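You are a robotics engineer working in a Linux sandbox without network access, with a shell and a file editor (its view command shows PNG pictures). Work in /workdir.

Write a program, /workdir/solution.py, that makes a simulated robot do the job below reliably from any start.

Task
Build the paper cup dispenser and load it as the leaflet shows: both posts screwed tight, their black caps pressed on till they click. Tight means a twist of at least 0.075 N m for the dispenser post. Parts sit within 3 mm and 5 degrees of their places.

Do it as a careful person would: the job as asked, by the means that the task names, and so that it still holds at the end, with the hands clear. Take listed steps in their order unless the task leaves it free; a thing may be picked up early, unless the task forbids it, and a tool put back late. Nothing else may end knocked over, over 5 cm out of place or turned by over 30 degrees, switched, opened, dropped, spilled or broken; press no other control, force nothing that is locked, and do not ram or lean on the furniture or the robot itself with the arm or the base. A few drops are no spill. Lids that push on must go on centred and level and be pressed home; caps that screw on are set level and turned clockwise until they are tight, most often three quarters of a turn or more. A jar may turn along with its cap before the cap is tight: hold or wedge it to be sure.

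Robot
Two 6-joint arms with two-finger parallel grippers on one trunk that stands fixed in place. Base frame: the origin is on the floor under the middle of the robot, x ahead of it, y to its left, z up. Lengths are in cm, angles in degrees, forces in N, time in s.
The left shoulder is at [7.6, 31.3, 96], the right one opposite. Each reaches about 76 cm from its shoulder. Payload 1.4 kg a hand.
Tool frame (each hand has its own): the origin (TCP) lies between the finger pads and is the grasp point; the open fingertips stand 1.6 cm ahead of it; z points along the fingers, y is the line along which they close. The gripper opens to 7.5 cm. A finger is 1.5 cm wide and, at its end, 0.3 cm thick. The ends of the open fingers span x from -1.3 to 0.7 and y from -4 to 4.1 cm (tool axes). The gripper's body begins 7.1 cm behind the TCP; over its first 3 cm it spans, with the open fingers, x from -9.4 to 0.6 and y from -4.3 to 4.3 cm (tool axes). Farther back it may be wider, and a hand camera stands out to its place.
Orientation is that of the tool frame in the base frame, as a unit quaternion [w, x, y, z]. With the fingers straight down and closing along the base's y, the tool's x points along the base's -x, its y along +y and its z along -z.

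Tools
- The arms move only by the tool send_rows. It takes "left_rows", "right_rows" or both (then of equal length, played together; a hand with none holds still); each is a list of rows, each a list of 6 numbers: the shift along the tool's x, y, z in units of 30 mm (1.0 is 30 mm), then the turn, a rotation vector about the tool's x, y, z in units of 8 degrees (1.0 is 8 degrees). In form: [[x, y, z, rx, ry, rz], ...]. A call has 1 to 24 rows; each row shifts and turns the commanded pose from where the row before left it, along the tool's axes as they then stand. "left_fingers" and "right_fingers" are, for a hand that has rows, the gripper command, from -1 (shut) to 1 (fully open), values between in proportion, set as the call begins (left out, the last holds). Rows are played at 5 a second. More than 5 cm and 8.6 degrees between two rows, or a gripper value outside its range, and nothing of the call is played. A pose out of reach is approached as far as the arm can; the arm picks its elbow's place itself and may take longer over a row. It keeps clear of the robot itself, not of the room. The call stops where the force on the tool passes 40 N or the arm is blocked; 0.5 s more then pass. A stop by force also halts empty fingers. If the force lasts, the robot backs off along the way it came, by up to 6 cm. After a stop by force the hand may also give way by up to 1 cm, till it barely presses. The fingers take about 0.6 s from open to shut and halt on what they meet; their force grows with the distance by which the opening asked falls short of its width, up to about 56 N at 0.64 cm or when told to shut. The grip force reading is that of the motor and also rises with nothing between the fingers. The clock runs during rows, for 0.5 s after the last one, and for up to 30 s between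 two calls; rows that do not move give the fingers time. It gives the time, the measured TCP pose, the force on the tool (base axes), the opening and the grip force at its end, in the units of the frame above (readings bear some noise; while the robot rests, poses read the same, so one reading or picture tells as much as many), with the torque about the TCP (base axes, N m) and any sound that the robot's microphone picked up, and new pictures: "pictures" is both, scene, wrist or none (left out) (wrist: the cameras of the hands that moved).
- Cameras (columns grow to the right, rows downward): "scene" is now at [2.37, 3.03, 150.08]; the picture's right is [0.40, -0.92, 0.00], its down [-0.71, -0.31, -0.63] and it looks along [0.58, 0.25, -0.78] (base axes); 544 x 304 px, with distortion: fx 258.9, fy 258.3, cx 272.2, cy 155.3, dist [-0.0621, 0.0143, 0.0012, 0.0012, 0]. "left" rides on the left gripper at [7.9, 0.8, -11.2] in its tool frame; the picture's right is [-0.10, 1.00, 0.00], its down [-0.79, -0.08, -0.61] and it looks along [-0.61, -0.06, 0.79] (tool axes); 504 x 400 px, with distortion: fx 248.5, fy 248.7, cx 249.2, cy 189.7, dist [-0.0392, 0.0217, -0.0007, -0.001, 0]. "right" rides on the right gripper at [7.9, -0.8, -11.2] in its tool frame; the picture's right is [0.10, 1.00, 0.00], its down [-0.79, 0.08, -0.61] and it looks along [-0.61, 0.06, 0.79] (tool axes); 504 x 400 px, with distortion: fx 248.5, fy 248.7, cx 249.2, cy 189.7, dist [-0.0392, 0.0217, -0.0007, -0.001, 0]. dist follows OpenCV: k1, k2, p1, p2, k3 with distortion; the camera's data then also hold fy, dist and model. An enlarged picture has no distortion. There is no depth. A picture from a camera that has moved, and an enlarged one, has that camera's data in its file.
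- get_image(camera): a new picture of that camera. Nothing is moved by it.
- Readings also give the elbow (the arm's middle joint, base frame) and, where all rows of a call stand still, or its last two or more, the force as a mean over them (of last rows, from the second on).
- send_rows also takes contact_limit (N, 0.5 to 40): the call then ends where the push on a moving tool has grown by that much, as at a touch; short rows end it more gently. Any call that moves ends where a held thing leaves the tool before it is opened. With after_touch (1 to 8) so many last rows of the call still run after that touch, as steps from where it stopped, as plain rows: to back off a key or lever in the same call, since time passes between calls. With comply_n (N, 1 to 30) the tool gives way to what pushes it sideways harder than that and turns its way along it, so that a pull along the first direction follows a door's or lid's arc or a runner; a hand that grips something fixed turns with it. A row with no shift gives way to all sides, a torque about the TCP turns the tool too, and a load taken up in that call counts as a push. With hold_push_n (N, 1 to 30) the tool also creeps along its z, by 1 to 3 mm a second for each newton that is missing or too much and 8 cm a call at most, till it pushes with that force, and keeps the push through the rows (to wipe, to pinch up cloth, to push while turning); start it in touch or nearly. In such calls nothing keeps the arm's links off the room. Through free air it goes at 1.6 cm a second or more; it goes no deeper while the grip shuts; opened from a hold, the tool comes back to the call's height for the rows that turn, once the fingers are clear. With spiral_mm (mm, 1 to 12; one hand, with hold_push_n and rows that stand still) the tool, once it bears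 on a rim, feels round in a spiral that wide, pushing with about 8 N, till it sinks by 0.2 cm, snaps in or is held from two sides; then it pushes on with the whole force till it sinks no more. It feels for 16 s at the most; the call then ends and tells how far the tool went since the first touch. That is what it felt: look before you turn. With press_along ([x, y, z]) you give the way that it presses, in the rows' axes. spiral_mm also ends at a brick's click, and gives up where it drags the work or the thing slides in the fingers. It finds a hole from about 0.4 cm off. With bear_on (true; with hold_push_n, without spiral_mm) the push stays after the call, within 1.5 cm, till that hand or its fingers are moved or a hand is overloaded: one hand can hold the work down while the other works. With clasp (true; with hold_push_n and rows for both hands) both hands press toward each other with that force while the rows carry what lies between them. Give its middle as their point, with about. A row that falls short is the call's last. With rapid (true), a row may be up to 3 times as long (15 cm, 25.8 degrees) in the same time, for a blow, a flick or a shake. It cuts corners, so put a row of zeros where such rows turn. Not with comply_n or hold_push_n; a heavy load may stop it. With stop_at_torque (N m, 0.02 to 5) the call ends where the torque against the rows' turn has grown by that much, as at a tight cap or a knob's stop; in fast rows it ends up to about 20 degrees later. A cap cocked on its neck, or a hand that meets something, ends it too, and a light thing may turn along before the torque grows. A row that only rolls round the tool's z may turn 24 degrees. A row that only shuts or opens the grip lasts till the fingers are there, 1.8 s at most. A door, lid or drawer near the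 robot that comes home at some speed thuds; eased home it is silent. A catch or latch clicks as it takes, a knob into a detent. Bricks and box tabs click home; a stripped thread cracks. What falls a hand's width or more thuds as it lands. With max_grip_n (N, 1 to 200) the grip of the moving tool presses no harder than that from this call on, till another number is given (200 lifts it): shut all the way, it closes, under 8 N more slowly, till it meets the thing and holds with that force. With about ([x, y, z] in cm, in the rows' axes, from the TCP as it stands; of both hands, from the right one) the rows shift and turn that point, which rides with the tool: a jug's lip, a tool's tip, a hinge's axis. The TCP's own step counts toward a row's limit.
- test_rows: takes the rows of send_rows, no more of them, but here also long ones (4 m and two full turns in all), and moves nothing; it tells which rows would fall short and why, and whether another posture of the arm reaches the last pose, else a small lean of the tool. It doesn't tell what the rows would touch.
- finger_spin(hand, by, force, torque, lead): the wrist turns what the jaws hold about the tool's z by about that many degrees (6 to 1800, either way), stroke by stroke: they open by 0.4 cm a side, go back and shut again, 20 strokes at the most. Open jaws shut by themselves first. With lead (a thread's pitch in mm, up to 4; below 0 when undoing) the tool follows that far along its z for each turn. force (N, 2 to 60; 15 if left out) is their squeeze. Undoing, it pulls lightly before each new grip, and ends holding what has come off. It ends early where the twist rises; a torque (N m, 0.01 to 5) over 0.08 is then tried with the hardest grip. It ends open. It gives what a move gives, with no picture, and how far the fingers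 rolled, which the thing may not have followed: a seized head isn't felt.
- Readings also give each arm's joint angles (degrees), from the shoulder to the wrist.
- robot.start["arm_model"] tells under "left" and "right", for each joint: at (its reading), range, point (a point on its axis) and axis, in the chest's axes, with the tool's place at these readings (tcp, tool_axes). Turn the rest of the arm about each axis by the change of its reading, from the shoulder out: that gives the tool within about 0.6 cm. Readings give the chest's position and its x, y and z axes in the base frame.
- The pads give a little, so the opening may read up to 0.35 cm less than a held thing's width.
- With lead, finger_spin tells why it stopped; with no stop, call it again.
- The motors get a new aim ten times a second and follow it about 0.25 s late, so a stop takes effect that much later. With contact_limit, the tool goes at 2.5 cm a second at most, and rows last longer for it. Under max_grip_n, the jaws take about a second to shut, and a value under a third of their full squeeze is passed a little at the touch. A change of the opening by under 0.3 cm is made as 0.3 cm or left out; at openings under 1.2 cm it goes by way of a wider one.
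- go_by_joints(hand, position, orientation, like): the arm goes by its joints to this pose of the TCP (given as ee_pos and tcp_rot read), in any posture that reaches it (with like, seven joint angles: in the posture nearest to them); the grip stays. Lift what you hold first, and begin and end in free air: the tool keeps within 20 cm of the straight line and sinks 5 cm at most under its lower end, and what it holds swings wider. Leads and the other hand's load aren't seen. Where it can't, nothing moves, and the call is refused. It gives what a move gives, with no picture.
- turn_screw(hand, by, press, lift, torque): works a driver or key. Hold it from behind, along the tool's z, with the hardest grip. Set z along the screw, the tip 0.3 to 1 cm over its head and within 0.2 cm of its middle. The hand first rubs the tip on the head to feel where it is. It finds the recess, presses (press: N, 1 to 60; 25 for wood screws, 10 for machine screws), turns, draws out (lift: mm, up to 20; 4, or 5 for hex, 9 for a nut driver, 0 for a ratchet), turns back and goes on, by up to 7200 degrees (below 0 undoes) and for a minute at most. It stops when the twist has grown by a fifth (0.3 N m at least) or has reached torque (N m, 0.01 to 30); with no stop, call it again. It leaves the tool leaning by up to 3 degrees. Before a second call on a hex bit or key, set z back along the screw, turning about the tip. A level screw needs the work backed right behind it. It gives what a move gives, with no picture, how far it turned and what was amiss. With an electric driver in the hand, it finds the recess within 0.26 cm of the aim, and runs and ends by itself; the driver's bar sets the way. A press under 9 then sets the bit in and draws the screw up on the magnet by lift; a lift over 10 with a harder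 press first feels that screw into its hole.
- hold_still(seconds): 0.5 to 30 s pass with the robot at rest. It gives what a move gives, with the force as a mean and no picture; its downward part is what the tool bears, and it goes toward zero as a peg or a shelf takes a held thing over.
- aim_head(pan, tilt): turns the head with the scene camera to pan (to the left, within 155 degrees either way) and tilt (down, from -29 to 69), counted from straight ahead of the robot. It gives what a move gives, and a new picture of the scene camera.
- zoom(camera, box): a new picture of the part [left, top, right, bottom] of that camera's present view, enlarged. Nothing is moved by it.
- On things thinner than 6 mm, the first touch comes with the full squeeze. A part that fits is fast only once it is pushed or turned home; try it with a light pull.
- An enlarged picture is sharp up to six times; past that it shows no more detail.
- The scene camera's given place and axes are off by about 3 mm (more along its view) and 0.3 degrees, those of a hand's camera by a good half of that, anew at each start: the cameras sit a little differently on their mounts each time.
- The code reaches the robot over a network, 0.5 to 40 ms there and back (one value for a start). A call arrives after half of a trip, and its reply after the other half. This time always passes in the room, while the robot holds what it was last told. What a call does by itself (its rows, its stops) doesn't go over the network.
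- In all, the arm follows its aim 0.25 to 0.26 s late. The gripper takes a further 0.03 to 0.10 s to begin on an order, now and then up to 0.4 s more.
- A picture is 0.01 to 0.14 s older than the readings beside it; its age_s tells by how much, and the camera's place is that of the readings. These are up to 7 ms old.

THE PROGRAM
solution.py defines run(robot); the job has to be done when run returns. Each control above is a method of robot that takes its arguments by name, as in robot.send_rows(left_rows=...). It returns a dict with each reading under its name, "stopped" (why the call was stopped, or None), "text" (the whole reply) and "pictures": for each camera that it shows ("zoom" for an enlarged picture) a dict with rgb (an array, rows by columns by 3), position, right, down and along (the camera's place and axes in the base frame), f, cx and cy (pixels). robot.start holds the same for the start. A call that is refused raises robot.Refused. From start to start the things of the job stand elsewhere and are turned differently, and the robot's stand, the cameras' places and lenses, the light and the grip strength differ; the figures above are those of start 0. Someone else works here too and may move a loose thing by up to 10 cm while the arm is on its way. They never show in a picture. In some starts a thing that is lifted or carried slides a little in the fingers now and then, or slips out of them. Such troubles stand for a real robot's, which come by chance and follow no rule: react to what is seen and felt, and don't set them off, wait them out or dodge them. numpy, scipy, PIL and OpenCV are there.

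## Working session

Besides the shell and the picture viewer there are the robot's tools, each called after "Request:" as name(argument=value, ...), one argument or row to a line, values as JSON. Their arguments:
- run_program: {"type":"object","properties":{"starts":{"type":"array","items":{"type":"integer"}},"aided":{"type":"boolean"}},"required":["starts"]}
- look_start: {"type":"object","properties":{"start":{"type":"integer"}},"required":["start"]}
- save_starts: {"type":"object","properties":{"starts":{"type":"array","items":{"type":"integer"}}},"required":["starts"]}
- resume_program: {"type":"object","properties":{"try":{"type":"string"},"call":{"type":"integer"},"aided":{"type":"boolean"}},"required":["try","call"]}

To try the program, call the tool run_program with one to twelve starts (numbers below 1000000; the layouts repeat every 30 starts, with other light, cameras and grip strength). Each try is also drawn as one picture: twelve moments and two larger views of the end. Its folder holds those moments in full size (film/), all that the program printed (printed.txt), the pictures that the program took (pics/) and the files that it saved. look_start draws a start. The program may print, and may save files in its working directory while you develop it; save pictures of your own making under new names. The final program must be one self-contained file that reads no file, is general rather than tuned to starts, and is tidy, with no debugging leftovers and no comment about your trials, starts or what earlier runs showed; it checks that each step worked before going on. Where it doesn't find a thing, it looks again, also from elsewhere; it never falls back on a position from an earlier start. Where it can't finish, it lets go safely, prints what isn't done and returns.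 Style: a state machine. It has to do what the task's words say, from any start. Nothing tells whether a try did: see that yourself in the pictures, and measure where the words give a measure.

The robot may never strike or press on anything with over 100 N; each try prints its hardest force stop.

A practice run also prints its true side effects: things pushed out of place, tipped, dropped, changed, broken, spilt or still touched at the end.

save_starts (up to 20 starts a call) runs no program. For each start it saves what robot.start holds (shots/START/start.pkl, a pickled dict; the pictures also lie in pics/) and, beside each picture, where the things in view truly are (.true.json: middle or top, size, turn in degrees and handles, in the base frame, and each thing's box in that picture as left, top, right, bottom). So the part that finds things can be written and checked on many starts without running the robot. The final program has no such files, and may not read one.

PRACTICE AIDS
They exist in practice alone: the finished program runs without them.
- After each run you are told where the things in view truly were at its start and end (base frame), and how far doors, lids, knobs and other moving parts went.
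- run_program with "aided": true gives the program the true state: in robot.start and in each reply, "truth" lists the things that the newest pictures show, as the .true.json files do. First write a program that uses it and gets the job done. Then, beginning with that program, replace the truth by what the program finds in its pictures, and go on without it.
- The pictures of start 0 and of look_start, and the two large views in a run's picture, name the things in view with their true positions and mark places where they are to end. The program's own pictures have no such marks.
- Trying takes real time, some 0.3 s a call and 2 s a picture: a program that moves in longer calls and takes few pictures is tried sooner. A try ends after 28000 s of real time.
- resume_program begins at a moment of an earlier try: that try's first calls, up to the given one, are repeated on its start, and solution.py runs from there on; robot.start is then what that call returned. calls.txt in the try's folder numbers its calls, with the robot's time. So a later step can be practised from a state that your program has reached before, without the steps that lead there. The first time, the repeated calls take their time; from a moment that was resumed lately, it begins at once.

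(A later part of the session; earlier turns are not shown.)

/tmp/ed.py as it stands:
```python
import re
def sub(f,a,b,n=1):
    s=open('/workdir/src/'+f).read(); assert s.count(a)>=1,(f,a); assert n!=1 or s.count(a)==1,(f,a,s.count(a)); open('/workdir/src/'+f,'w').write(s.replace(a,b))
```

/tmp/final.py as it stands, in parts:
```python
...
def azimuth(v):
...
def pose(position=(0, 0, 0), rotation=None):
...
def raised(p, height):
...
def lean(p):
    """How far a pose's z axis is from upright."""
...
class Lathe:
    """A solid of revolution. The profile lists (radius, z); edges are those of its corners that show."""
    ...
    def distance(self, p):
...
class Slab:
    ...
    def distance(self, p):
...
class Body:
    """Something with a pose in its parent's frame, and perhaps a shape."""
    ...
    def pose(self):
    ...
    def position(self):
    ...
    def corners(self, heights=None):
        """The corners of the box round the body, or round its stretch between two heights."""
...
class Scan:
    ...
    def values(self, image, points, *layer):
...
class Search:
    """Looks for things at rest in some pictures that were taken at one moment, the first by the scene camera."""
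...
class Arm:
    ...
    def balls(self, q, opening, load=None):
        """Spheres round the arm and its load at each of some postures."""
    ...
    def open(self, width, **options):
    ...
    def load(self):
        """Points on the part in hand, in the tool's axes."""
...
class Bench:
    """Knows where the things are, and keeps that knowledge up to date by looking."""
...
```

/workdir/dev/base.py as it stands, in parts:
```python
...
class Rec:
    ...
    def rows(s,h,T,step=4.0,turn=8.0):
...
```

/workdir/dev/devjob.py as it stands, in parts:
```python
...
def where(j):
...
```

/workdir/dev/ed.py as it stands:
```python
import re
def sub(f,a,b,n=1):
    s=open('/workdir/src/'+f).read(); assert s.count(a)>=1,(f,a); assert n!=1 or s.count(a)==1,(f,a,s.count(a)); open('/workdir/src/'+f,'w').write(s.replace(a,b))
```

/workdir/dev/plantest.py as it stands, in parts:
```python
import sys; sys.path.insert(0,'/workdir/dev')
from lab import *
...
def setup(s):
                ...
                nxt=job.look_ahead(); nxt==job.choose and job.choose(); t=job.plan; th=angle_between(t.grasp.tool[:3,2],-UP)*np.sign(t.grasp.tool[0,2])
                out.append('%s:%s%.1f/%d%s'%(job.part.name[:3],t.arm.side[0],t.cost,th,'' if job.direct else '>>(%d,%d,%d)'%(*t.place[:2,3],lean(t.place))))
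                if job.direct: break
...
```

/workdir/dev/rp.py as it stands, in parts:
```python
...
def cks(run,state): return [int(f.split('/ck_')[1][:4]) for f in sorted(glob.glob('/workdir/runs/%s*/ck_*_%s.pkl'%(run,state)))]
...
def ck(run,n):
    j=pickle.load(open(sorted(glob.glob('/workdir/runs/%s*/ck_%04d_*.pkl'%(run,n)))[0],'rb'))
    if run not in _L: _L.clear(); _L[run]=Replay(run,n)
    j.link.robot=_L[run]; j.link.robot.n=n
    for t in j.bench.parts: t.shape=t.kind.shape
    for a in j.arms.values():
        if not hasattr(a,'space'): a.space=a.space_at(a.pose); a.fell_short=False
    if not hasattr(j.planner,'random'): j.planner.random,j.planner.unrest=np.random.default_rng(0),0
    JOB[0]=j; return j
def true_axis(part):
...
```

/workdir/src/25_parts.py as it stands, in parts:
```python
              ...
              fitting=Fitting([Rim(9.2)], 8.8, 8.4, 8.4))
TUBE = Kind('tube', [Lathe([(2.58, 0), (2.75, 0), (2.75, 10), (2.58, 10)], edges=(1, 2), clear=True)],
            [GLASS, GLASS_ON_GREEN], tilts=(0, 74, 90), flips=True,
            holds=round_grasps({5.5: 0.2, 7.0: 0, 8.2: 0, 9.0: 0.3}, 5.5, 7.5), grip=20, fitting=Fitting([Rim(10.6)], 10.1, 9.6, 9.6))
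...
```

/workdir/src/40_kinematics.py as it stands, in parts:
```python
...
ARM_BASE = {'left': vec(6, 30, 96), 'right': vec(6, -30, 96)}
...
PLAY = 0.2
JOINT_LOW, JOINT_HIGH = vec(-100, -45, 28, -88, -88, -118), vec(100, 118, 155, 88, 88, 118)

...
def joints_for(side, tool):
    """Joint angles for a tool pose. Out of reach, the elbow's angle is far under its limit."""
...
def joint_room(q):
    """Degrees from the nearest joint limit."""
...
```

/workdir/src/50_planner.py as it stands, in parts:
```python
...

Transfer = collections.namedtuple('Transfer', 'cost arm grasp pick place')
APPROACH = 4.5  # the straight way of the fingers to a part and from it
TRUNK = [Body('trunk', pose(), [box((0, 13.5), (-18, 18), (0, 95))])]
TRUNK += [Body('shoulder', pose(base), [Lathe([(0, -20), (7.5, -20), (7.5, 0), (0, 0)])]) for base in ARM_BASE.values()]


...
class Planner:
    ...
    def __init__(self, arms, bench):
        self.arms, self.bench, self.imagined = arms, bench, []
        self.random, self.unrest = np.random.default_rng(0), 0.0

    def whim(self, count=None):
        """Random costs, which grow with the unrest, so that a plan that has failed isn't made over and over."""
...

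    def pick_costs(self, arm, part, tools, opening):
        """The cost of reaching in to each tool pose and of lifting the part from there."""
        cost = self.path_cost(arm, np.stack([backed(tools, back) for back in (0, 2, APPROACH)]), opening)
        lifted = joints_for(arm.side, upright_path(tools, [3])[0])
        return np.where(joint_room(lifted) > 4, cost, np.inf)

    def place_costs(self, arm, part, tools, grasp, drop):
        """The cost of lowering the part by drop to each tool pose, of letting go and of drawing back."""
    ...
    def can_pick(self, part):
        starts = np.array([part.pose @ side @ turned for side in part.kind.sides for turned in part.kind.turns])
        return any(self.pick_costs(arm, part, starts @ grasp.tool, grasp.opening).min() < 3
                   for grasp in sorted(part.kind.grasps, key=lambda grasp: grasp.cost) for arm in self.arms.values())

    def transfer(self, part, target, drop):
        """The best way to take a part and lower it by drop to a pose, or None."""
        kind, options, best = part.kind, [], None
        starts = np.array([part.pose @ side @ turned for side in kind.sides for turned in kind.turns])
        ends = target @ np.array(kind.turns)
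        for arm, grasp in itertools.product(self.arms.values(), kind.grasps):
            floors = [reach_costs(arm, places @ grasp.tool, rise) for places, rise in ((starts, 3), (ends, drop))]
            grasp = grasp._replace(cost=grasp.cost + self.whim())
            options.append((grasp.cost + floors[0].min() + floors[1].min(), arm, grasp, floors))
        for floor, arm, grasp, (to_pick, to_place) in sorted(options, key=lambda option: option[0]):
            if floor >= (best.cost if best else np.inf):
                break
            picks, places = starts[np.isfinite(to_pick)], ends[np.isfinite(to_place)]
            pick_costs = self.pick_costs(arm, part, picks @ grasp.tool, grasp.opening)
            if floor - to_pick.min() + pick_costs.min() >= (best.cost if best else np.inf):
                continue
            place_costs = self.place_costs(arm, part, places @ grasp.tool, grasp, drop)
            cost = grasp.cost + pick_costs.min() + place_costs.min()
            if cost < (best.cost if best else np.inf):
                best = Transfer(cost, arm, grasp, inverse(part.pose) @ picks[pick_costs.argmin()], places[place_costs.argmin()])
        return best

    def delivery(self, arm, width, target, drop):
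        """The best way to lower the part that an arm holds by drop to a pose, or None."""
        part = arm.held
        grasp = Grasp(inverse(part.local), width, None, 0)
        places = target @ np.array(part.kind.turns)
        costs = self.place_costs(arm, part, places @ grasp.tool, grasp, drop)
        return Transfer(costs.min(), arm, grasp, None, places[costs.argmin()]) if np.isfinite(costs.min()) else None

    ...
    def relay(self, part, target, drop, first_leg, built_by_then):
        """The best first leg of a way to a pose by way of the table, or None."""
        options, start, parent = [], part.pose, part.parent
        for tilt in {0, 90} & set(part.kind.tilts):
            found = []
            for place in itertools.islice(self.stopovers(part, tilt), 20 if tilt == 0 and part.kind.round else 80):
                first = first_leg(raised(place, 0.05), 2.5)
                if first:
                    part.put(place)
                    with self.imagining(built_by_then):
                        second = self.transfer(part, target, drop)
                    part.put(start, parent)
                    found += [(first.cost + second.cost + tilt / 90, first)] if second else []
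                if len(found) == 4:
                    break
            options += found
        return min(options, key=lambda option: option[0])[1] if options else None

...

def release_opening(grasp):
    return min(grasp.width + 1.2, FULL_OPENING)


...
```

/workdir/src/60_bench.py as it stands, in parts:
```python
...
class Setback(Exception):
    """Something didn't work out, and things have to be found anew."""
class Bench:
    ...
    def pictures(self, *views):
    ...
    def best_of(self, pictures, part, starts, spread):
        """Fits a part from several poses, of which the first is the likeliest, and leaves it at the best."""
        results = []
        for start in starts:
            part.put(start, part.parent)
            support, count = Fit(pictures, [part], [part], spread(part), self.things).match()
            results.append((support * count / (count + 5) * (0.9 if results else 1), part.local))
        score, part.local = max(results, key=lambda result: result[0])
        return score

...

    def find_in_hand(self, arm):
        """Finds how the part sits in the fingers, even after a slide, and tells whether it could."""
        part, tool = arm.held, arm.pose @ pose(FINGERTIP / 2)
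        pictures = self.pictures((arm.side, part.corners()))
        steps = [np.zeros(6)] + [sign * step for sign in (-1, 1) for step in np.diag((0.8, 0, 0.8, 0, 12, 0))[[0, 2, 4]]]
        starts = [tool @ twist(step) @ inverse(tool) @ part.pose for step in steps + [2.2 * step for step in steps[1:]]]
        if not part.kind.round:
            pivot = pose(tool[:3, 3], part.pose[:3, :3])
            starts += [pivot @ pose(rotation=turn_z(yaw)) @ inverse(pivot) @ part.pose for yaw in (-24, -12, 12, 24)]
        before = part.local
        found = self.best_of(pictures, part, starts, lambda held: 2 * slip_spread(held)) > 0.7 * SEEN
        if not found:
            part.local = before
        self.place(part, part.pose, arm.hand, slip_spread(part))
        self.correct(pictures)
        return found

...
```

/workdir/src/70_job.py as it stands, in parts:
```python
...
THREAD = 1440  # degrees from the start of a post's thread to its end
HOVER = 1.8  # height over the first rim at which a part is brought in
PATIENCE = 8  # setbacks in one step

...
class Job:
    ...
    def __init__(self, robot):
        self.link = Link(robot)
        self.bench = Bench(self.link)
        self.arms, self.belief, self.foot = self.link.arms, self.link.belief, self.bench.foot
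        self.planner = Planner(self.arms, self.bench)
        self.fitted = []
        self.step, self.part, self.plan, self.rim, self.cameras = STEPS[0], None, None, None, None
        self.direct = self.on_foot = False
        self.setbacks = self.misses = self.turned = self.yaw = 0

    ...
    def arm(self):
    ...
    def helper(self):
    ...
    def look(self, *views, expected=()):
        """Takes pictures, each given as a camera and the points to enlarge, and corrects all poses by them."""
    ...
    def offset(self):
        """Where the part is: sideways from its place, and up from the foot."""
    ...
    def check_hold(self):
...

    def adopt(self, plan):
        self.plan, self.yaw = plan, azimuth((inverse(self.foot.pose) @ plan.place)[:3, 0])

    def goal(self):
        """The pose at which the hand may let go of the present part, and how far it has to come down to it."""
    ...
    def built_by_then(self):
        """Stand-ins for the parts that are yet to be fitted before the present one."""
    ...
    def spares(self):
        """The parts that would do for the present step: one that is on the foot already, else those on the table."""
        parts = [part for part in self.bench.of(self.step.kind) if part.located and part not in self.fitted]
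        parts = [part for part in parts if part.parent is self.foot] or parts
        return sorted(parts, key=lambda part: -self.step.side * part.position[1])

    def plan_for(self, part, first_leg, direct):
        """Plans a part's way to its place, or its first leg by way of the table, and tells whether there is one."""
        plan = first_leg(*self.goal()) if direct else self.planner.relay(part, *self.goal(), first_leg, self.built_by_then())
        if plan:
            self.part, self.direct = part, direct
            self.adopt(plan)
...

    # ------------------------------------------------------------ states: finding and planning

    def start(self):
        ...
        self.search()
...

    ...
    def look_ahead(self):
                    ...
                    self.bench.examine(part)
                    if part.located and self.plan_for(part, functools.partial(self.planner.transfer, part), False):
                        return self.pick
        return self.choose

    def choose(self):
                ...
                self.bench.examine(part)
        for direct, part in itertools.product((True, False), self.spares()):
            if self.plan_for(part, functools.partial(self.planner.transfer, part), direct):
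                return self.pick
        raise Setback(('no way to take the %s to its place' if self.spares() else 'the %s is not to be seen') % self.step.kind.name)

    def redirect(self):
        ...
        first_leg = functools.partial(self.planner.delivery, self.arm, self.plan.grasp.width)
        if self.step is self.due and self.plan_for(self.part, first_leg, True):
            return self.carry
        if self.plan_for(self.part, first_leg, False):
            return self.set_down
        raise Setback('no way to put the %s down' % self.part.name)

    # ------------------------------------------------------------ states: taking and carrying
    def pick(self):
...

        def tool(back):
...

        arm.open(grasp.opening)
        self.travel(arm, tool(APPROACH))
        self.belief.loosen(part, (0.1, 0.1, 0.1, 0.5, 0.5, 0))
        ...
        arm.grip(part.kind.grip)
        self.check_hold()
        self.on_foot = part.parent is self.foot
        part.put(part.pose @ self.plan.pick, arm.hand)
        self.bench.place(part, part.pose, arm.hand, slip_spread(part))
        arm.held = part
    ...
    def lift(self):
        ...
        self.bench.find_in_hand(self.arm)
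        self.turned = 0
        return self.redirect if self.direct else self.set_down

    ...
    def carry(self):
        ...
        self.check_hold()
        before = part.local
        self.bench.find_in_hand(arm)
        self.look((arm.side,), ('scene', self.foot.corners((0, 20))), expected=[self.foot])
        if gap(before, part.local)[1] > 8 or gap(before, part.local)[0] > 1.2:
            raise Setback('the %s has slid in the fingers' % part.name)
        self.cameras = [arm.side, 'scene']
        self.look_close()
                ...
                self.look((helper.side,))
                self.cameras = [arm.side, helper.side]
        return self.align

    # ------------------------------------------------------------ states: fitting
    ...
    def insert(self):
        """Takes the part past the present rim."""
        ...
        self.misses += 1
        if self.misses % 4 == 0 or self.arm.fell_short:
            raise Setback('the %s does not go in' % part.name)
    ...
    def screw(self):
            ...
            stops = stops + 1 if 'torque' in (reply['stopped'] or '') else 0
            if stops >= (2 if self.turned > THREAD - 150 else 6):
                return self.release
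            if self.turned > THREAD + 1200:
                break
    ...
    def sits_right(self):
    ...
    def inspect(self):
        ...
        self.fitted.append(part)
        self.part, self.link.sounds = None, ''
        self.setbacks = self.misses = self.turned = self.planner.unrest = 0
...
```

```bash
cd /workdir; python dev/tr.py 025_start128 188 250 | sed -e 's/  */ /g; s/\[ /[/g; s/ \]/]/g' | grep -v " r 2 " | cut -c1-200 | sed -e "s/{'fingers': -1.0, '_grip_n': 35, '_torque': 0.11}/TURN/; s/{'fingers': -0.25[0-9]*}/back/; s/stopped in row \([0-9]*\).*/STOP \1/"; python - <<'E'
import pickle,numpy as np
for run in ('025_start128',):
    L=pickle.load(open(f'/workdir/runs/{run}/log.pkl','rb'))['log']
    for i,e in enumerate(L[75:260],76):
        t=e['reply'].get('truth')
        if t: print(i,[(x['centre'][2],x['yaw'],{k:v for k,v in x.items() if k not in('name','centre','yaw','tilt','size','box','foot_top_z')}) for x in t if 'dispenser post' in x['name'] and x['centre'][0]<58])
E
```

```text
192 355.4 l 16 q [46.5 -8.6 106.2 70.8 -34.2 -80.7] p [28.87 45.76 101.52] F [2. 2. 2.] T [0. -0.07 -0.05] w 7.5 {}
193 361.0 r 13 q [33. 60.6 37.8 62.4 -21.9 -65.9] p [54.64 -1.31 87.76] F [-9. -6. -2.] T [-0.41 0.05 0.03] w 1.1 {'_grip_n': 35, '_torque': 0.11, 'fingers': -1.0}
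194 364.9 r 17 q [26.3 59.2 39.1 59.6 23.6 50.6] p [54.84 -1.93 88.62] F [-11. -4. -1.] T [0. -0.06 -0.08] w 2.81 back
196 371.0 r 19 q [33.1 60.7 34.6 62.8 -20.9 -66.2] p [55.32 -0.5 89.32] F [-8. -5. 1.] T [-0.28 0.24 0.05] w 1.1 {'_grip_n': 35, '_torque': 0.11, 'fingers': -1.0}
197 375.1 r 17 q [26.3 60.1 37.5 60.9 23.5 50.2] p [54.76 -1.99 88.49] F [3. 2. 1.] T [-0.03 0.03 -0.07] w 2.81 back
200 383.7 r 20 q [33. 60.7 34.4 63.3 -21.3 -66.1] p [55.27 -0.78 89.41] F [-8. -5. 2.] T [-0.36 0.3 0.03] w 1.12 {'_grip_n': 35, '_torque': 0.11, 'fingers': -1.0}
201 387.6 r 17 q [26. 59.7 37.5 60.4 23.6 50.2] p [55.15 -2.09 88.97] F [-11. -4. 0.] T [0.01 0.01 -0.04] w 2.81 back
204 395.9 r 19 q [33.1 61.3 37.8 63. -20.9 -66.2] p [54.2 -1.18 86.98] F [-3. -2. 0.] T [-0.32 0.14 0.06] w 1.1 {'_grip_n': 35, '_torque': 0.11, 'fingers': -1.0}
205 399.9 r 17 q [26.3 59.4 39.8 59.7 23.3 50.4] p [54.61 -2.15 88.1] F [-7. -3. -0.] T [0.06 0.02 -0.04] w 2.81 back
208 408.9 r 19 q [33.2 61. 35. 63. -21.3 -66.4] p [55.08 -0.66 88.8] F [-8. -5. 2.] T [-0.26 0.28 0.07] w 1.1 {'_grip_n': 35, '_torque': 0.11, 'fingers': -1.0}
209 412.8 r 17 q [26.3 59.5 39.1 60. 23.7 50.6] p [54.65 -1.98 88.33] F [-10. -4. 1.] T [-0.07 0.03 -0.06] w 2.81 back
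212 421.1 r 19 q [33.1 60.7 36.2 62.3 -21. -66.7] p [55.02 -0.64 88.56] F [3. 1. 4.] T [-0.25 0.36 0.11] w 1.12 {'_grip_n': 35, '_torque': 0.11, 'fingers': -1.0}
213 425.0 r 17 q [26.2 59.9 37.6 60.4 23.8 50.3] p [54.9 -1.86 88.69] F [-9. -4. 2.] T [-0.04 0.1 -0.06] w 2.83 back
216 432.5 r 19 q [33.4 60.8 35.9 62.5 -21.4 -66.8] p [54.98 -0.53 88.64] F [-6. -4. 4.] T [-0.22 0.36 0.12] w 1.12 {'_grip_n': 35, '_torque': 0.11, 'fingers': -1.0}
217 436.5 r 17 q [26.4 59.5 39.2 60.4 23.5 50.4] p [54.45 -2.04 88.17] F [-12. -5. 1.] T [-0.07 -0.05 -0.06] w 2.83 back
220 445.9 r 20 q [32.9 61.3 35.4 63.2 -20.8 -66.8] p [54.92 -0.84 88.22] F [-1. 0. 2.] T [-0.29 0.21 0.04] w 1.12 {'_grip_n': 35, '_torque': 0.11, 'fingers': -1.0}
221 449.8 r 17 q [26.3 59.9 37.8 60.4 23.4 50.2] p [54.92 -1.93 88.6] F [-9. -4. 1.] T [-0.05 0.11 -0.03] w 2.83 back
224 456.6 r 20 q [29.6 49.6 61.1 40. 0.7 -8.2] p [53.53 -2.04 87.03] F [-0. -0. 0.] T [0.24 -0.3 -0.08] w 1.12 {'_grip_n': 35, '_torque': 0.11, 'fingers': -1.0} STOP 13
225 459.1 r 10 q [26.3 59. 40.9 59.3 23.4 50.3] p [54.45 -2.2 87.9] F [-12. -4. -1.] T [-0.03 -0.05 -0.09] w 2.83 back
227 466.8 r 19 q [32.7 60.9 35.5 63.3 -20.9 -66.2] p [55.03 -1.08 88.61] F [-7. -5. -0.] T [-0.3 0.24 0.08] w 1.1 {'_grip_n': 35, '_torque': 0.11, 'fingers': -1.0}
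228 470.8 r 17 q [26.1 59.9 37.2 61.3 23.5 50.4] p [54.84 -2.14 88.86] F [-8. -3. 1.] T [0.03 -0.08 -0.05] w 2.79 back
231 476.0 r 20 q [27.8 51.5 57.5 42.7 12.8 18.9] p [54. -2.1 87.12] F [-8. -4. -1.] T [0.38 -0.28 -0.04] w 1.1 {'_grip_n': 35, '_torque': 0.11, 'fingers': -1.0} STOP 10
232 478.0 r 7 q [26.3 59.4 39.5 60.2 23.4 50.1] p [54.48 -2.14 88.14] F [-12. -5. -2.] T [0.06 -0.04 -0.05] w 2.81 back
234 485.6 r 19 q [32.7 61.7 35.5 63.3 -21. -66.2] p [54.95 -1.14 87.83] F [-9. -6. 0.] T [-0.34 0.19 0.04] w 1.1 {'_grip_n': 35, '_torque': 0.11, 'fingers': -1.0}
235 489.6 r 17 q [26.1 59.9 37.3 60. 23.6 50.] p [55.21 -1.89 88.87] F [-9. -4. 1.] T [-0.02 0.07 -0.05] w 2.81 back
238 497.4 r 19 q [33. 61.2 35.1 63.6 -21.4 -66.1] p [54.92 -1.02 88.45] F [-8. -7. 2.] T [-0.35 0.3 0.08] w 1.1 {'_grip_n': 35, '_torque': 0.11, 'fingers': -1.0}
239 501.4 r 17 q [26.2 59.9 38.7 60.3 23.6 50.5] p [54.64 -2.12 88.06] F [0. -0. 2.] T [-0.05 0.02 -0.09] w 2.81 back
242 509.0 r 20 q [33. 60.2 36.5 62.5 -21.6 -66.4] p [55.07 -0.98 88.85] F [-7. -5. 3.] T [-0.33 0.31 0.08] w 1.1 {'_grip_n': 35, '_torque': 0.11, 'fingers': -1.0}
243 513.0 r 17 q [26.2 60. 37.7 60.8 23.7 50.3] p [54.77 -2.02 88.48] F [-10. -4. 1.] T [-0.03 0.05 -0.04] w 2.81 back
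246 518.3 r 20 q [27.5 52.5 55.5 45.2 14.4 23.9] p [53.93 -2.34 87.] F [-2. -1. -1.] T [0.29 -0.16 -0.09] w 1.1 {'_grip_n': 35, '_torque': 0.11, 'fingers': -1.0} STOP 9
247 520.0 r 6 q [26.1 59.7 39. 60.6 23.7 50.8] p [54.52 -2.25 88.11] F [-11. -4. -2.] T [0.05 -0.07 -0.03] w 2.79 back
249 522.8 r 19 q [26.9 56.3 48. 53.2 19.9 40.] p [53.91 -2.37 86.89] F [-3. -1. -0.] T [0. 0.08 -0.18] w 1.1 {'_grip_n': 35, '_torque': 0.11, 'fingers': -1.0} STOP 7
250 523.8 r 1 q [26.9 56.3 47.7 54.2 19.9 39.9] p [53.67 -2.48 86.96] F [-5. -2. 0.] T [-0.01 -0.05 -0.02] w 2.39 {'fingers': -0.36}
76 [(84.5, -119.0, {})]
77 [(84.3, -119.0, {})]
78 [(84.2, -119.0, {})]
79 [(83.9, -120.0, {})]
80 [(83.9, -120.0, {})]
81 [(83.9, -120.0, {})]
82 [(83.9, -120.0, {})]
83 [(83.9, -177.0, {})]
84 [(83.9, -176.0, {})]
85 [(83.9, -176.0, {})]
86 [(83.9, 91.0, {})]
87 [(83.9, 91.0, {})]
88 [(83.8, -28.0, {})]
89 [(83.8, -28.0, {})]
90 [(83.8, -144.0, {})]
91 [(83.8, -143.0, {})]
92 [(83.8, 100.0, {})]
93 [(83.8, 100.0, {})]
94 [(83.7, -20.0, {})]
95 [(83.7, -19.0, {})]
96 [(83.7, -139.0, {})]
97 [(83.7, -138.0, {})]
98 [(83.7, 104.0, {})]
99 [(83.7, 104.0, {})]
100 [(83.6, -13.0, {})]
101 [(83.6, -13.0, {})]
102 [(83.6, -133.0, {})]
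103 [(83.6, -132.0, {})]
104 [(83.6, 108.0, {})]
105 [(83.6, 109.0, {})]
106 [(83.5, -9.0, {})]
107 [(83.5, -9.0, {})]
108 [(83.5, -111.0, {})]
109 [(83.5, -111.0, {})]
110 [(83.5, -120.0, {})]
111 [(83.5, -120.0, {})]
112 [(83.5, -120.0, {})]
113 [(83.5, -120.0, {})]
114 [(83.5, -119.0, {})]
115 [(83.5, -120.0, {})]
116 [(83.5, -119.0, {})]
117 [(83.5, -119.0, {})]
118 [(83.5, -119.0, {})]
119 [(83.5, -119.0, {})]
120 [(83.5, -119.0, {})]
121 [(83.5, -119.0, {})]
122 [(83.5, -119.0, {})]
123 [(83.5, -119.0, {})]
124 [(83.5, -119.0, {})]
125 [(83.5, -119.0, {})]
126 [(83.5, -119.0, {})]
127 [(83.5, -119.0, {})]
128 [(83.5, -119.0, {})]
129 [(83.5, -119.0, {})]
130 [(83.5, -119.0, {})]
131 [(83.5, -119.0, {})]
132 [(83.5, -119.0, {})]
133 [(83.5, -119.0, {})]
134 [(83.5, -119.0, {})]
135 [(83.5, -119.0, {})]
136 [(83.5, -119.0, {})]
137 [(83.5, -119.0, {})]
138 [(83.5, -119.0, {})]
139 [(83.5, -119.0, {})]
140 [(83.5, -119.0, {})]
141 [(83.5, -119.0, {})]
142 [(83.5, -119.0, {})]
143 [(83.5, -119.0, {})]
144 [(83.5, -119.0, {})]
145 [(83.5, -119.0, {})]
146 [(83.5, -119.0, {})]
147 [(83.5, -119.0, {})]
148 [(83.5, -119.0, {})]
149 [(83.5, -119.0, {})]
150 [(83.5, -119.0, {})]
151 [(83.5, -119.0, {})]
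152 [(83.5, -119.0, {})]
153 [(83.5, -119.0, {}), (86.2, -60.0, {})]
154 [(83.5, -119.0, {}), (86.2, -60.0, {})]
155 [(83.5, -119.0, {}), (86.2, -60.0, {})]
156 [(83.5, -119.0, {}), (86.2, -60.0, {})]
157 [(83.5, -119.0, {}), (86.2, -60.0, {})]
158 [(83.5, -119.0, {}), (86.2, -60.0, {})]
159 [(83.5, -119.0, {}), (86.2, -60.0, {})]
160 [(83.5, -119.0, {}), (86.2, -60.0, {})]
161 [(83.5, -119.0, {}), (85.1, -59.0, {})]
162 [(83.5, -119.0, {}), (85.1, -59.0, {})]
163 [(83.5, -119.0, {}), (85.1, -59.0, {})]
164 [(83.5, -119.0, {}), (85.1, -58.0, {})]
165 [(83.5, -119.0, {}), (84.9, -58.0, {})]
166 [(83.5, -119.0, {}), (84.9, -59.0, {})]
167 [(83.5, -119.0, {}), (84.9, -59.0, {})]
168 [(83.5, -119.0, {}), (84.8, -59.0, {})]
169 [(83.5, -119.0, {}), (84.8, -59.0, {})]
170 [(83.5, -119.0, {}), (84.8, -59.0, {})]
171 [(83.5, -119.0, {}), (84.8, -59.0, {})]
172 [(83.5, -119.0, {}), (84.8, -60.0, {})]
173 [(83.5, -119.0, {}), (84.8, -60.0, {})]
174 [(83.5, -119.0, {}), (84.8, -60.0, {})]
175 [(83.5, -119.0, {}), (84.6, -60.0, {})]
176 [(83.5, -119.0, {}), (84.6, -61.0, {})]
177 [(83.5, -119.0, {}), (84.6, -60.0, {})]
178 [(83.5, -119.0, {}), (84.6, -60.0, {})]
179 [(83.5, -119.0, {}), (84.6, -60.0, {})]
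180 [(83.5, -119.0, {}), (85.0, -60.0, {})]
181 [(83.5, -119.0, {}), (84.9, -60.0, {})]
182 [(83.5, -119.0, {}), (84.9, -60.0, {})]
183 [(83.5, -119.0, {}), (85.0, -60.0, {})]
184 [(83.5, -119.0, {}), (85.0, -60.0, {})]
185 [(83.5, -119.0, {}), (84.9, -60.0, {})]
186 [(83.5, -119.0, {}), (84.7, -60.0, {})]
187 [(83.5, -119.0, {}), (84.5, -60.0, {})]
188 [(83.5, -119.0, {}), (84.3, -60.0, {})]
189 [(83.5, -119.0, {}), (83.9, -61.0, {})]
190 [(83.5, -119.0, {}), (83.9, -61.0, {})]
191 [(83.5, -119.0, {}), (83.9, -61.0, {})]
192 [(83.5, -119.0, {}), (83.9, -61.0, {})]
193 [(83.6, -119.0, {}), (84.0, -121.0, {})]
194 [(83.5, -119.0, {}), (83.9, -122.0, {})]
195 [(83.5, -119.0, {}), (83.9, -122.0, {})]
196 [(83.6, -119.0, {}), (83.9, 125.0, {})]
197 [(83.5, -119.0, {}), (83.9, 125.0, {})]
198 [(83.5, -119.0, {}), (83.9, 125.0, {})]
199 [(83.5, -119.0, {}), (83.9, 125.0, {})]
200 [(83.6, -120.0, {}), (83.9, 10.0, {})]
201 [(83.5, -120.0, {}), (83.8, 11.0, {})]
202 [(83.5, -120.0, {}), (83.8, 11.0, {})]
203 [(83.5, -120.0, {}), (83.8, 11.0, {})]
204 [(83.6, -120.0, {}), (83.8, -105.0, {})]
205 [(83.5, -120.0, {}), (83.8, -104.0, {})]
206 [(83.5, -120.0, {}), (83.8, -104.0, {})]
207 [(83.5, -120.0, {}), (83.8, -104.0, {})]
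208 [(83.6, -120.0, {}), (83.8, 141.0, {})]
209 [(83.5, -120.0, {}), (83.8, 142.0, {})]
210 [(83.5, -120.0, {}), (83.8, 142.0, {})]
211 [(83.5, -120.0, {}), (83.8, 142.0, {})]
212 [(83.6, -120.0, {}), (83.8, 26.0, {})]
213 [(83.5, -120.0, {}), (83.7, 27.0, {})]
214 [(83.5, -120.0, {}), (83.7, 27.0, {})]
215 [(83.5, -120.0, {}), (83.7, 27.0, {})]
216 [(83.5, -120.0, {}), (83.7, -87.0, {})]
217 [(83.5, -120.0, {}), (83.7, -87.0, {})]
218 [(83.5, -120.0, {}), (83.7, -87.0, {})]
219 [(83.5, -120.0, {}), (83.7, -87.0, {})]
220 [(83.5, -121.0, {}), (83.7, 158.0, {})]
221 [(83.5, -121.0, {}), (83.7, 159.0, {})]
222 [(83.5, -121.0, {}), (83.7, 159.0, {})]
223 [(83.5, -121.0, {}), (83.7, 159.0, {})]
224 [(83.5, -121.0, {}), (83.7, 100.0, {})]
225 [(83.5, -121.0, {}), (83.7, 101.0, {})]
226 [(83.5, -121.0, {}), (83.7, 101.0, {})]
227 [(83.6, -121.0, {}), (83.7, -16.0, {})]
228 [(83.5, -121.0, {}), (83.6, -15.0, {})]
229 [(83.5, -121.0, {}), (83.6, -15.0, {})]
230 [(83.5, -121.0, {}), (83.6, -15.0, {})]
231 [(83.5, -120.0, {}), (83.6, -46.0, {})]
232 [(83.5, -120.0, {}), (83.6, -46.0, {})]
233 [(83.5, -120.0, {}), (83.6, -46.0, {})]
234 [(83.5, -121.0, {}), (83.6, -159.0, {})]
235 [(83.5, -121.0, {}), (83.6, -158.0, {})]
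236 [(83.5, -121.0, {}), (83.6, -158.0, {})]
237 [(83.5, -121.0, {}), (83.6, -158.0, {})]
238 [(83.5, -121.0, {}), (83.6, 89.0, {})]
239 [(83.5, -121.0, {}), (83.6, 90.0, {})]
240 [(83.5, -121.0, {}), (83.6, 90.0, {})]
241 [(83.5, -121.0, {}), (83.6, 90.0, {})]
242 [(83.5, -121.0, {}), (83.5, -23.0, {})]
243 [(83.5, -121.0, {}), (83.5, -22.0, {})]
244 [(83.5, -121.0, {}), (83.5, -22.0, {})]
245 [(83.5, -121.0, {}), (83.5, -22.0, {})]
246 [(83.5, -121.0, {}), (83.5, -47.0, {})]
247 [(83.5, -121.0, {}), (83.5, -47.0, {})]
248 [(83.5, -121.0, {}), (83.5, -47.0, {})]
249 [(83.5, -121.0, {}), (83.5, -55.0, {})]
250 [(83.5, -121.0, {}), (83.5, -55.0, {})]
251 [(83.5, -121.0, {}), (83.5, -55.0, {})]
252 [(83.5, -121.0, {}), (83.5, -55.0, {})]
253 [(83.5, -121.0, {}), (83.5, -55.0, {})]
254 [(83.5, -121.0, {}), (83.5, -55.0, {})]
255 [(83.5, -121.0, {}), (83.5, -55.0, {})]
256 [(83.5, -121.0, {}), (83.5, -55.0, {})]
257 [(83.5, -121.0, {}), (83.5, -55.0, {})]
258 [(83.5, -121.0, {}), (83.5, -55.0, {})]
259 [(83.5, -121.0, {}), (83.5, -55.0, {})]
260 [(83.5, -121.0, {}), (83.5, -55.0, {})]
```

```bash
cd /workdir; cat > dev/posts.py <<'E'
import pickle,glob,sys,numpy as np
for d in sorted(sum([glob.glob('/workdir/runs/%s*'%a) for a in sys.argv[1:]],[])):
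    L=pickle.load(open(d+'/log.pkl','rb'))['log']; cur=None; rows={}
    for i,e in enumerate(L):
        a=e['args']; r=e['reply']
        if 'stop_at_torque' in a and r.get('truth'):
            side='left' if 'left_rows' in a else 'right'; p=np.array(r[side+'_ee_pos'])
            def yaw(r):
                ts=[x for x in r['truth'] if 'dispenser post' in x['name']]; f=[x for x in r['truth'] if 'foot' in x['name']]
                t=min(ts,key=lambda x:np.hypot(*(x['centre'][:2]-p[:2]))); return t['yaw']-f[0]['yaw'],t['centre'][1]>f[0]['centre'][1]
            try: y0,k=yaw(L[i-1]['reply']); y1,_=yaw(r)
            except Exception: continue
            rows.setdefault(k,[]).append((y0,y1,bool(r['stopped']),r[side+'_torque'][2],len(a[side+'_rows'])))
    for k,R in rows.items():
        tot=0; out=[]; last=R[0][0]
        for y0,y1,st,T,n in R:
            tot+=(last-y1+20)%360-20; last=y1
            if tot>1290 or st: out.append('%d%s(%.2f)'%(tot,'S' if st else '',T))
        print(d.split('_')[-1],'L' if k else 'R',' '.join(out))
E
python dev/posts.py 023 025
```

```text
start107 L 1358(0.05) 1434(0.10) 1438S(-0.04) 1440S(-0.07)
start107 R 1358(0.11) 1435(0.12) 1435(0.13) 1436(0.17) 1437(0.16) 1438S(-0.03) 1441S(-0.13)
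start110 L 1369(0.09) 1440S(-0.03) 1441S(-0.14)
start110 R 1392(0.07) 1439S(-0.05) 1438S(-0.03)
start111 L 1365(0.04) 1434S(-0.10) 1440S(-0.04)
start111 R 1349(0.06) 1430S(-0.04) 1440S(-0.06)
start91 L 1369(0.10) 1440(0.15) 1440S(-0.01) 1438S(-0.14)
start91 R 216S(0.03) 1348(0.10) 1437S(-0.07) 1439S(-0.01)
start128 L 149S(-0.04) 1329(0.03) 1431(0.15) 1440S(-0.04) 1440(0.14) 1439S(-0.11) 1439(0.17) 1439S(-0.07) 1439S(-0.05)
start128 R 917S(-0.08) 1064S(-0.04) 1400(0.08) 1424S(-0.09) 1432S(-0.18)
start143 L 1360(0.08) 1438(0.22) 1438S(-0.02) 1440(0.11) 1439S(-0.07) 1440S(-0.01)
start143 R 1364(0.07) 1435S(-0.07) 1441S(-0.07)
start144 L 1358(0.06) 1434S(-0.06) 1441S(-0.06)
start144 R 1386(0.04) 1440S(-0.07) 1440S(-0.08)
start149 L 1370(0.07) 1437S(-0.11) 1438S(-0.08)
start149 R 1357(0.08) 1433(0.17) 1442S(-0.07) 1442S(-0.04)
```

```bash
cd /workdir; cat > dev/t13.py <<'E'
from plantest import *
job=setup(1); arm=job.arms['left']
for q in ([-53.5,29.1,114.1,20.1,20.8,49.6],[-11.1,8,148.8,9.9,2.7,19]):
    B=arm.balls(np.array([q]),3.7)[0]
    for b in TRUNK:
        d=b.distance(B[:,:3])-B[:,3]; k=d.argmin(); print(b.name,d[k].round(1),k,B[k])
D=pickle.load(open('runs/024_start91/probe.pkl','rb')); arm=job.arms['right']
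q=np.array([d[0] for d in D]); bad=np.array(['body' in d[1] for d in D]); B=arm.balls(q,7.5)
d=np.min([(b.distance(B.reshape(-1,4)[:,:3])-B.reshape(-1,4)[:,3]).reshape(len(q),-1).min(1) for b in TRUNK],0)
ok=q[:,2]<144
for lo,hi in((-99,0),(0,1),(1,2),(2,3),(3,5),(5,8),(8,99)):
    m=ok&(d>lo)&(d<=hi); print(lo,hi,m.sum(),bad[m].sum())
for lo in range(130,165,5): m=(q[:,2]>lo)&(q[:,2]<=lo+5)&(d>0); print('elbow',lo,m.sum(),bad[m].sum())
E
OMP_NUM_THREADS=1 python dev/t13.py
```

```text
trunk 2.5 462 [17.79  1.06 85.98  1.8 ]
shoulder 17.0 470 [ 19.46  11.81 112.66   5.5 ]
shoulder 23.9 462 [17.79  1.06 85.98  1.8 ]
trunk 4.2 462 [16.36 23.97 87.29  1.8 ]
shoulder 2.0 463 [16.19 25.16 87.25  1.8 ]
shoulder 45.7 462 [16.36 23.97 87.29  1.8 ]
-99 0 39 26
0 1 22 4
1 2 16 1
2 3 28 3
3 5 88 0
5 8 161 1
8 99 219 0
elbow 130 74 0
elbow 135 58 4
elbow 140 43 1
elbow 145 44 4
elbow 150 19 1
elbow 155 17 0
elbow 160 7 0
```

```bash
cd /workdir; cat > /tmp/e3.py <<'E'
import sys; sys.path.insert(0,'/workdir/dev')
from ed import sub
J='70_job.py'; P='50_planner.py'; B='60_bench.py'
sub('40_kinematics.py',"118, 155, 88","118, 162, 88")
sub(P,"""TRUNK = [Body('trunk', pose(), [box((0, 13.5), (-18, 18), (0, 95))])]
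TRUNK += [Body('shoulder', pose(base), [Lathe([(0, -20), (7.5, -20), (7.5, 0), (0, 0)])]) for base in ARM_BASE.values()]
""","""DETOUR = 1.5  # the cost of setting a part down on the way
TRUNK = [Body('trunk', pose(), [box((0, 17), (-20, 20), (0, 97))])]  # with the margin that the robot keeps from it
TRUNK += [Body('shoulder', pose(base), [Lathe([(0, -20), (11, -20), (11, 2), (0, 2)])]) for base in ARM_BASE.values()]
""")
sub(P,"'cost arm grasp pick place')","'cost part arm grasp pick place direct', defaults=(True,))")
sub(P,"best = Transfer(cost, arm,","best = Transfer(cost, part, arm,")
sub(P,"return Transfer(costs.min(), arm,","return Transfer(costs.min(), part, arm,")
sub(P,"""        self.random, self.unrest = np.random.default_rng(0), 0.0
""","""        self.random, self.unrest = np.random.default_rng(0), 0.0
        self.regrets = []  # the arms and postures of picks that have failed
""")
sub(P,"def pick_costs(self, arm, part, tools, opening):","def pick_costs(self, arm, tools, opening):")
sub(P,"self.pick_costs(arm, part, ","self.pick_costs(arm, ",2)
sub(P,"""        return np.where(joint_room(lifted) > 4, cost, np.inf)
""","""        for _, q in filter(lambda regret: regret[0] is arm, self.regrets):
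            cost += 1.5 * (norm((lifted - q) * LEVER, axis=1) < 12)
        return np.where(joint_room(lifted) > 4, cost, np.inf)
""")
sub(P,"costs = self.place_costs(arm, part, places @ grasp.tool, grasp, drop)\n        return","costs = self.place_costs(arm, part, places @ grasp.tool, grasp, drop) + self.whim(len(places))\n        return")
sub(P,"""found += [(first.cost + second.cost + tilt / 90, first)] if second else []""","""if second:
                        found.append(first._replace(cost=first.cost + second.cost + DETOUR + tilt / 90, direct=False))""")
sub(P,"return min(options, key=lambda option: option[0])[1] if options else None","return cheapest(options)")
sub(P,"def release_opening(grasp):","""def cheapest(plans):
    return min(filter(None, plans), key=lambda plan: plan.cost, default=None)


def release_opening(grasp):""")
# ---- job
s=open('/workdir/src/'+J).read()
a=s.index("    def plan_for(self"); b=s.index("    # ------------------------------------------------------------ states: finding")
s=s[:a]+'''    def relay(self, part, first_leg):
        return self.planner.relay(part, *self.goal(), first_leg, self.built_by_then())

'''+s[b:]
open('/workdir/src/'+J,'w').write(s)
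sub(J,"""        self.plan, self.yaw = plan, azimuth(""","""        self.plan, self.part, self.yaw = plan, plan.part, azimuth(""")
sub(J,"""                    if part.located and self.plan_for(part, functools.partial(self.planner.transfer, part), False):
                        return self.pick""","""                    plan = part.located and self.relay(part, functools.partial(self.planner.transfer, part))
                    if plan:
                        self.adopt(plan)
                        return self.pick""")
sub(J,"""        for direct, part in itertools.product((True, False), self.spares()):
            if self.plan_for(part, functools.partial(self.planner.transfer, part), direct):
                return self.pick
        raise Setback(('no way to take the %s to its place' if self.spares() else 'the %s is not to be seen') % self.step.kind.name)
""","""        if not self.spares():
            raise Setback('the %s is not to be seen' % self.step.kind.name)
        plan = cheapest(self.planner.transfer(part, *self.goal()) for part in self.spares())
        if plan is None or plan.cost > AWKWARD:
            plan = cheapest([plan] + [self.relay(part, functools.partial(self.planner.transfer, part)) for part in self.spares()])
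        if plan is None:
            raise Setback('no way to take the %s to its place' % self.step.kind.name)
        self.adopt(plan)
        return self.pick
""")
sub(J,"""        if self.step is self.due and self.plan_for(self.part, first_leg, True):
            return self.carry
        if self.plan_for(self.part, first_leg, False):
            return self.set_down
        raise Setback('no way to put the %s down' % self.part.name)
""","""        plan = first_leg(*self.goal()) if self.step is self.due else None
        if plan is None or self.misses >= 2 * TRIES:
            plan = self.relay(self.part, first_leg) or plan
        if plan is None:
            raise Setback('no way to put the %s down' % self.part.name)
        self.adopt(plan)
        return self.carry if plan.direct else self.set_down
""")
sub(J,"PATIENCE = 8 ","AWKWARD = 4.0  # the cost of a plan from which on one by way of the table is sought\nTRIES = 4  # to get a part past a rim, before it is brought in anew\nPATIENCE = 8 ")
sub(J,"self.misses % 4 == 0","self.misses % TRIES == 0")
sub(J,"        self.direct = self.on_foot = False\n","        self.on_foot = False\n")
sub(J,"""        self.turned = 0
        return self.redirect if self.direct else""","""        self.turned = self.misses = 0
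        return self.redirect if self.plan.direct else""")
sub(J,"""        return sorted(parts, key=lambda part: -self.step.side * part.position[1])""","""        return parts""")
sub(J,"""        parts = [part for part in parts if part.parent is self.foot] or parts
        return parts""","""        return [part for part in parts if part.parent is self.foot] or parts""")
sub(J,"""        arm.open(grasp.opening)
""","""        self.planner.regrets.append((arm, joints_for(arm.side, raised(tool(0), 3))))
        arm.open(grasp.opening)
""")
sub(J,"""        self.check_hold()
        self.bench.find_in_hand(self.arm)
        self.turned""","""        self.check_hold()
        self.planner.regrets.pop()
        self.bench.find_in_hand(self.arm)
        self.turned""")
sub(J,"self.part, self.link.sounds = None, ''","self.part, self.link.sounds, self.planner.regrets = None, '', []")
sub(J,"self.turned > THREAD - 150","self.turned > THREAD + 120")
sub(J,"""        before = part.local
        self.bench.find_in_hand(arm)
        self.look((arm.side,), ('scene', self.foot.corners((0, 20))), expected=[self.foot])
        if gap(before, part.local)[1] > 8 or gap(before, part.local)[0] > 1.2:
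            raise Setback('the %s has slid in the fingers' % part.name)
""","""        self.check_slide()
        self.look((arm.side,), ('scene', self.foot.corners((0, 20))), expected=[self.foot])
""")
sub(J,"""                self.cameras = [arm.side, helper.side]
        return self.align""","""                self.cameras = [arm.side, helper.side]
                self.check_slide(helper.side)
        return self.align""")
sub(J,"""    def adopt(self""","""    def check_slide(self, *cameras):
        before = self.part.local
        self.bench.find_in_hand(self.arm, *cameras)
        if (np.array(gap(before, self.part.local)) > (1.2, 8)).any():
            raise Setback('the %s has slid in the fingers' % self.part.name)

    def adopt(self""")
sub(B,"def find_in_hand(self, arm):","def find_in_hand(self, arm, *cameras):")
sub(B,"pictures = self.pictures((arm.side, part.corners()))","pictures = self.pictures(*[(camera, part.corners()) for camera in (arm.side, *cameras)])")
sub(B,"(0.9 if results else 1)","(0.87 if results else 1)")
sub('25_parts.py',", edges=(1, 2), clear=True",", clear=True")
E
python /tmp/e3.py; sed -i 's/job\.direct/job.plan.direct/g' dev/devjob.py dev/plantest.py; sed -i "s/job.planner.random,j.planner.unrest=/XX/; s/    JOB\[0\]=j; return j/    if not hasattr(j.planner,'regrets'): j.planner.regrets=[]\n    JOB[0]=j; return j/" dev/rp.py
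cat > dev/t15.py <<'E'
from rp import *
runs=[r for r in sorted(os.listdir('runs')) if r[:3] in('023','025')][int(sys.argv[1])::2]
orig=Search.find
def find(s,kind):
    if kind is not TUBE: return orig(s,kind)
    out=[]
    for edges in ((1,2),(0,1,2,3)):
        TUBE.shape[0].rings=TUBE.shape[0].profile[list(edges)]; r=orig(s,kind); out.append('%.2f %s'%(r.score,(true_axis(r.part)[0]-r.part.middle).round(1)))
    print(run,out,flush=True); raise StopIteration
Search.find=find
for run in runs:
    j=ck(run,1)
    try: j.start()
    except StopIteration: pass
E
export OMP_NUM_THREADS=1; python -c "import sys; sys.path.insert(0,'dev'); import lab"; python dev/t15.py 0 > /tmp/a.txt 2>&1 & python dev/t15.py 1 2>&1 | tail; wait; tail /tmp/a.txt
```

```text
023_start110 ['0.33 [0.  0.1 0.1]', '0.32 [0.1 0.1 0.1]']
023_start91 ['0.28 [ 0.4 -0.1 -0.1]', '0.27 [ 0.4 -0.1 -0.1]']
025_start143 ['0.24 [ 0.   0.4 -0. ]', '0.25 [ 0.   0.4 -0. ]']
025_start149 ['0.29 [ 0.2 -0.1  0. ]', '0.28 [ 0.3 -0.1 -0. ]']
023_start107 ['0.31 [-0.  -0.1  0.1]', '0.30 [ 0.  -0.   0.1]']
023_start111 ['0.27 [-0.1 -0.2  0.1]', '0.26 [-0.1 -0.2  0. ]']
025_start128 ['0.23 [0.6 0.1 0.1]', '0.23 [0.6 0.1 0.1]']
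025_start144 ['0.25 [0.  0.1 0. ]', '0.25 [ 0.   0.1 -0. ]']
```

```bash
cd /workdir; cat > /tmp/e4.py <<'E'
import sys; sys.path.insert(0,'/workdir/dev')
from ed import sub
J='70_job.py'
sub(J,"""        plan = cheapest(self.planner.transfer(part, *self.goal()) for part in self.spares())
        if plan is None or plan.cost > AWKWARD:
            plan = cheapest([plan] + [self.relay(part, functools.partial(self.planner.transfer, part)) for part in self.spares()])
""","""        plans = [self.planner.transfer(part, *self.goal()) for part in self.spares()]
        plan = next((plan for plan in plans if plan and plan.cost < AWKWARD), None)
        plan = plan or cheapest(plans + [self.relay(part, functools.partial(self.planner.transfer, part)) for part in self.spares()])
""")
sub(J,"""        return [part for part in parts if part.parent is self.foot] or parts""","""        parts.sort(key=lambda part: -self.step.side * part.position[1])
        return [part for part in parts if part.parent is self.foot] or parts""")
E
python /tmp/e4.py; cat > dev/t16.py <<'E'
from rp import *
for run in [r for r in sorted(os.listdir('runs')) if r[:3] in('023','025')]:
    for n in cks(run,'inspect'):
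        j=ck(run,n)
        if j.part.kind is TUBE:
            j.state='x'; orig=Bench.best_of; sc=[]
            Bench.best_of=lambda *a:(sc.append(orig(*a)),sc[-1])[1]
            print(run,n,j.sits_right(),j.offset(),'%.2f'%sc[0],lean(j.part.pose).__round__(1)); Bench.best_of=orig
E
export OMP_NUM_THREADS=1; python -c "import sys; sys.path.insert(0,'dev'); import lab"; python dev/t16.py;  (timeout 500 python dev/plantest.py $(seq 0 14) > /tmp/p1.txt 2>&1 &) ; timeout 500 python dev/plantest.py $(seq 15 29) > /tmp/p2.txt 2>&1; sleep 8; cat /tmp/p1.txt /tmp/p2.txt | sed -E 's/pos:[lr]0\.[0-3]\/[0-9]+ //g; s/lid:[lr]0\.[0-9]\/[0-9]+ //'
```

```text
0 [55. 16.] blu:l2.0/-27 col:l1.1/-42 tub:l0.5/56 whi:l4.8/56 cap:l0.6/21 cap:l0.6/27 cup:r0.7/70 44s
1 [50.  6.] blu:l2.0/-27 col:r1.1/49 tub:l0.1/21 whi:r0.9/34 cap:l0.6/21 cap:l1.9/27 cup:r0.3/49 2s
2 [53. 13.] blu:l1.4/34 col:l1.1/-42 tub:l0.5/49 whi:r5.9/0>>(38,3,0) whi:l3.0/-21 cap:l2.5/77 cap:l0.6/27 cup:r0.5/63 6s
3 [50. -2.] blu:l1.1/34 col:l1.0/-42 tub:l0.5/49 whi:r2.4/34 cap:l0.6/27 cap:r1.9/63 cup:r0.2/42 3s
4 [50.  8.] blu:l1.9/-27 col:l1.1/-42 tub:l1.1/-42 whi:r2.4/34 cap:l0.6/21 cap:l0.6/27 cup:l0.2/42 2s
5 [44.  3.] blu:l1.3/21 col:l0.8/6 tub:l0.1/27 whi:r1.3/14 cap:l1.4/-14 cap:r0.6/21 cup:l1.3/56 3s
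6 [41. 11.] blu:l0.7/6 col:l0.7/0 tub:l0.1/14 whi:r1.4/21 cap:l1.4/6 cap:l7.0/-84>>(32,2,90) cap:r2.2/77 cup:r0.2/42 13s
15 [52.  3.] blu:l1.5/42 col:l1.1/-42 tub:l0.6/56 whi:r1.4/42 cap:l0.6/27 cap:l0.7/34 cup:r0.4/56 2s
16 [51.  7.] blu:l1.0/27 col:l1.0/-42 tub:l0.9/63 whi:r5.6/0>>(37,0,0) whi:l2.7/27 cap:l3.5/-63 cap:r0.7/34 cup:r0.3/49 5s
17 [42.  3.] blu:l0.5/6 col:l0.7/6 tub:l0.1/27 whi:r1.3/21 cap:l0.6/21 cap:l0.6/21 cup:r0.2/34 2s
18 [47. -6.] blu:l1.2/34 col:r1.0/42 tub:l2.1/-56 whi:r0.9/21 cap:r0.6/27 cap:l7.2/-91>>(38,5,90) cap:l2.1/63 cup:r0.3/49 10s
19 [54.  3.] blu:l1.5/42 col:l1.0/-42 tub:l0.6/49 whi:r6.2/0>>(40,3,0) whi:l2.9/42 cap:l0.6/27 **the cap is not to be seen cup:r0.4/56 4s
20 [50. 12.] blu:l2.2/27 col:l1.1/-14 tub:l0.3/34 whi:r0.8/34 cap:l0.6/21 cap:l0.6/21 cup:l0.3/49 2s
21 [45.  8.] blu:l0.7/14 col:l0.7/6 tub:l0.0/14 whi:r2.4/49 cap:l0.5/14 cap:l0.6/21 cup:r0.2/42 2s
22 [50.  2.] blu:l2.0/-27 col:l1.1/-42 tub:l0.1/27 whi:r0.9/27 cap:l1.1/27 cap:r0.6/27 cup:r0.3/49 2s
23 [42.  4.] blu:l1.1/21 col:l0.8/6 tub:l0.1/14 whi:r1.2/34 cap:l0.6/27 cap:l8.2/-91>>(32,3,90) cap:l2.6/77 cup:r0.2/34 14s
24 [47. 13.] cup:l6.5/91>>(35,11,90) blu:l1.0/14 col:l0.7/6 tub:l0.1/14 whi:r1.7/42 cap:l0.5/14 cap:l0.6/21 cup:l0.9/77 6s
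25 [42. -1.] blu:l0.5/14 col:l0.7/6 tub:l0.1/27 whi:r1.5/-14 cap:l1.2/-14 cap:r0.7/14 cup:r0.1/27 2s
26 [44. 15.] blu:l0.7/6 col:l0.7/0 tub:l0.2/34 whi:l1.0/14 cap:l0.4/6 cap:l1.3/-14 cup:l0.2/34 2s
27 [51. -6.] blu:l1.2/42 col:l1.0/-42 tub:l0.6/56 whi:r2.6/49 cap:l0.7/34 cap:r0.6/21 cup:r0.2/42 2s
28 [52.  4.] blu:l1.9/-27 **the collar is not to be seen tub:l0.1/27 whi:r1.2/42 cap:l0.6/27 cap:l0.7/34 cup:r0.3/49 2s
29 [50. 12.] blu:l1.2/27 col:l1.0/14 tub:l0.1/27 whi:l1.5/27 cap:l0.5/14 cap:l7.5/-91>>(36,5,90) cap:r2.3/91 cup:r1.1/84 8sTraceback (most recent call last):
  File "/workdir/dev/t16.py", line 4, in <module>
    j=ck(run,n)
  File "/workdir/dev/rp.py", line 20, in ck
    j=pickle.load(open(sorted(glob.glob('/workdir/runs/%s*/ck_%04d_*.pkl'%(run,n)))[0],'rb'))
TypeError: Transfer.__new__() missing 1 required positional argument: 'place'
```

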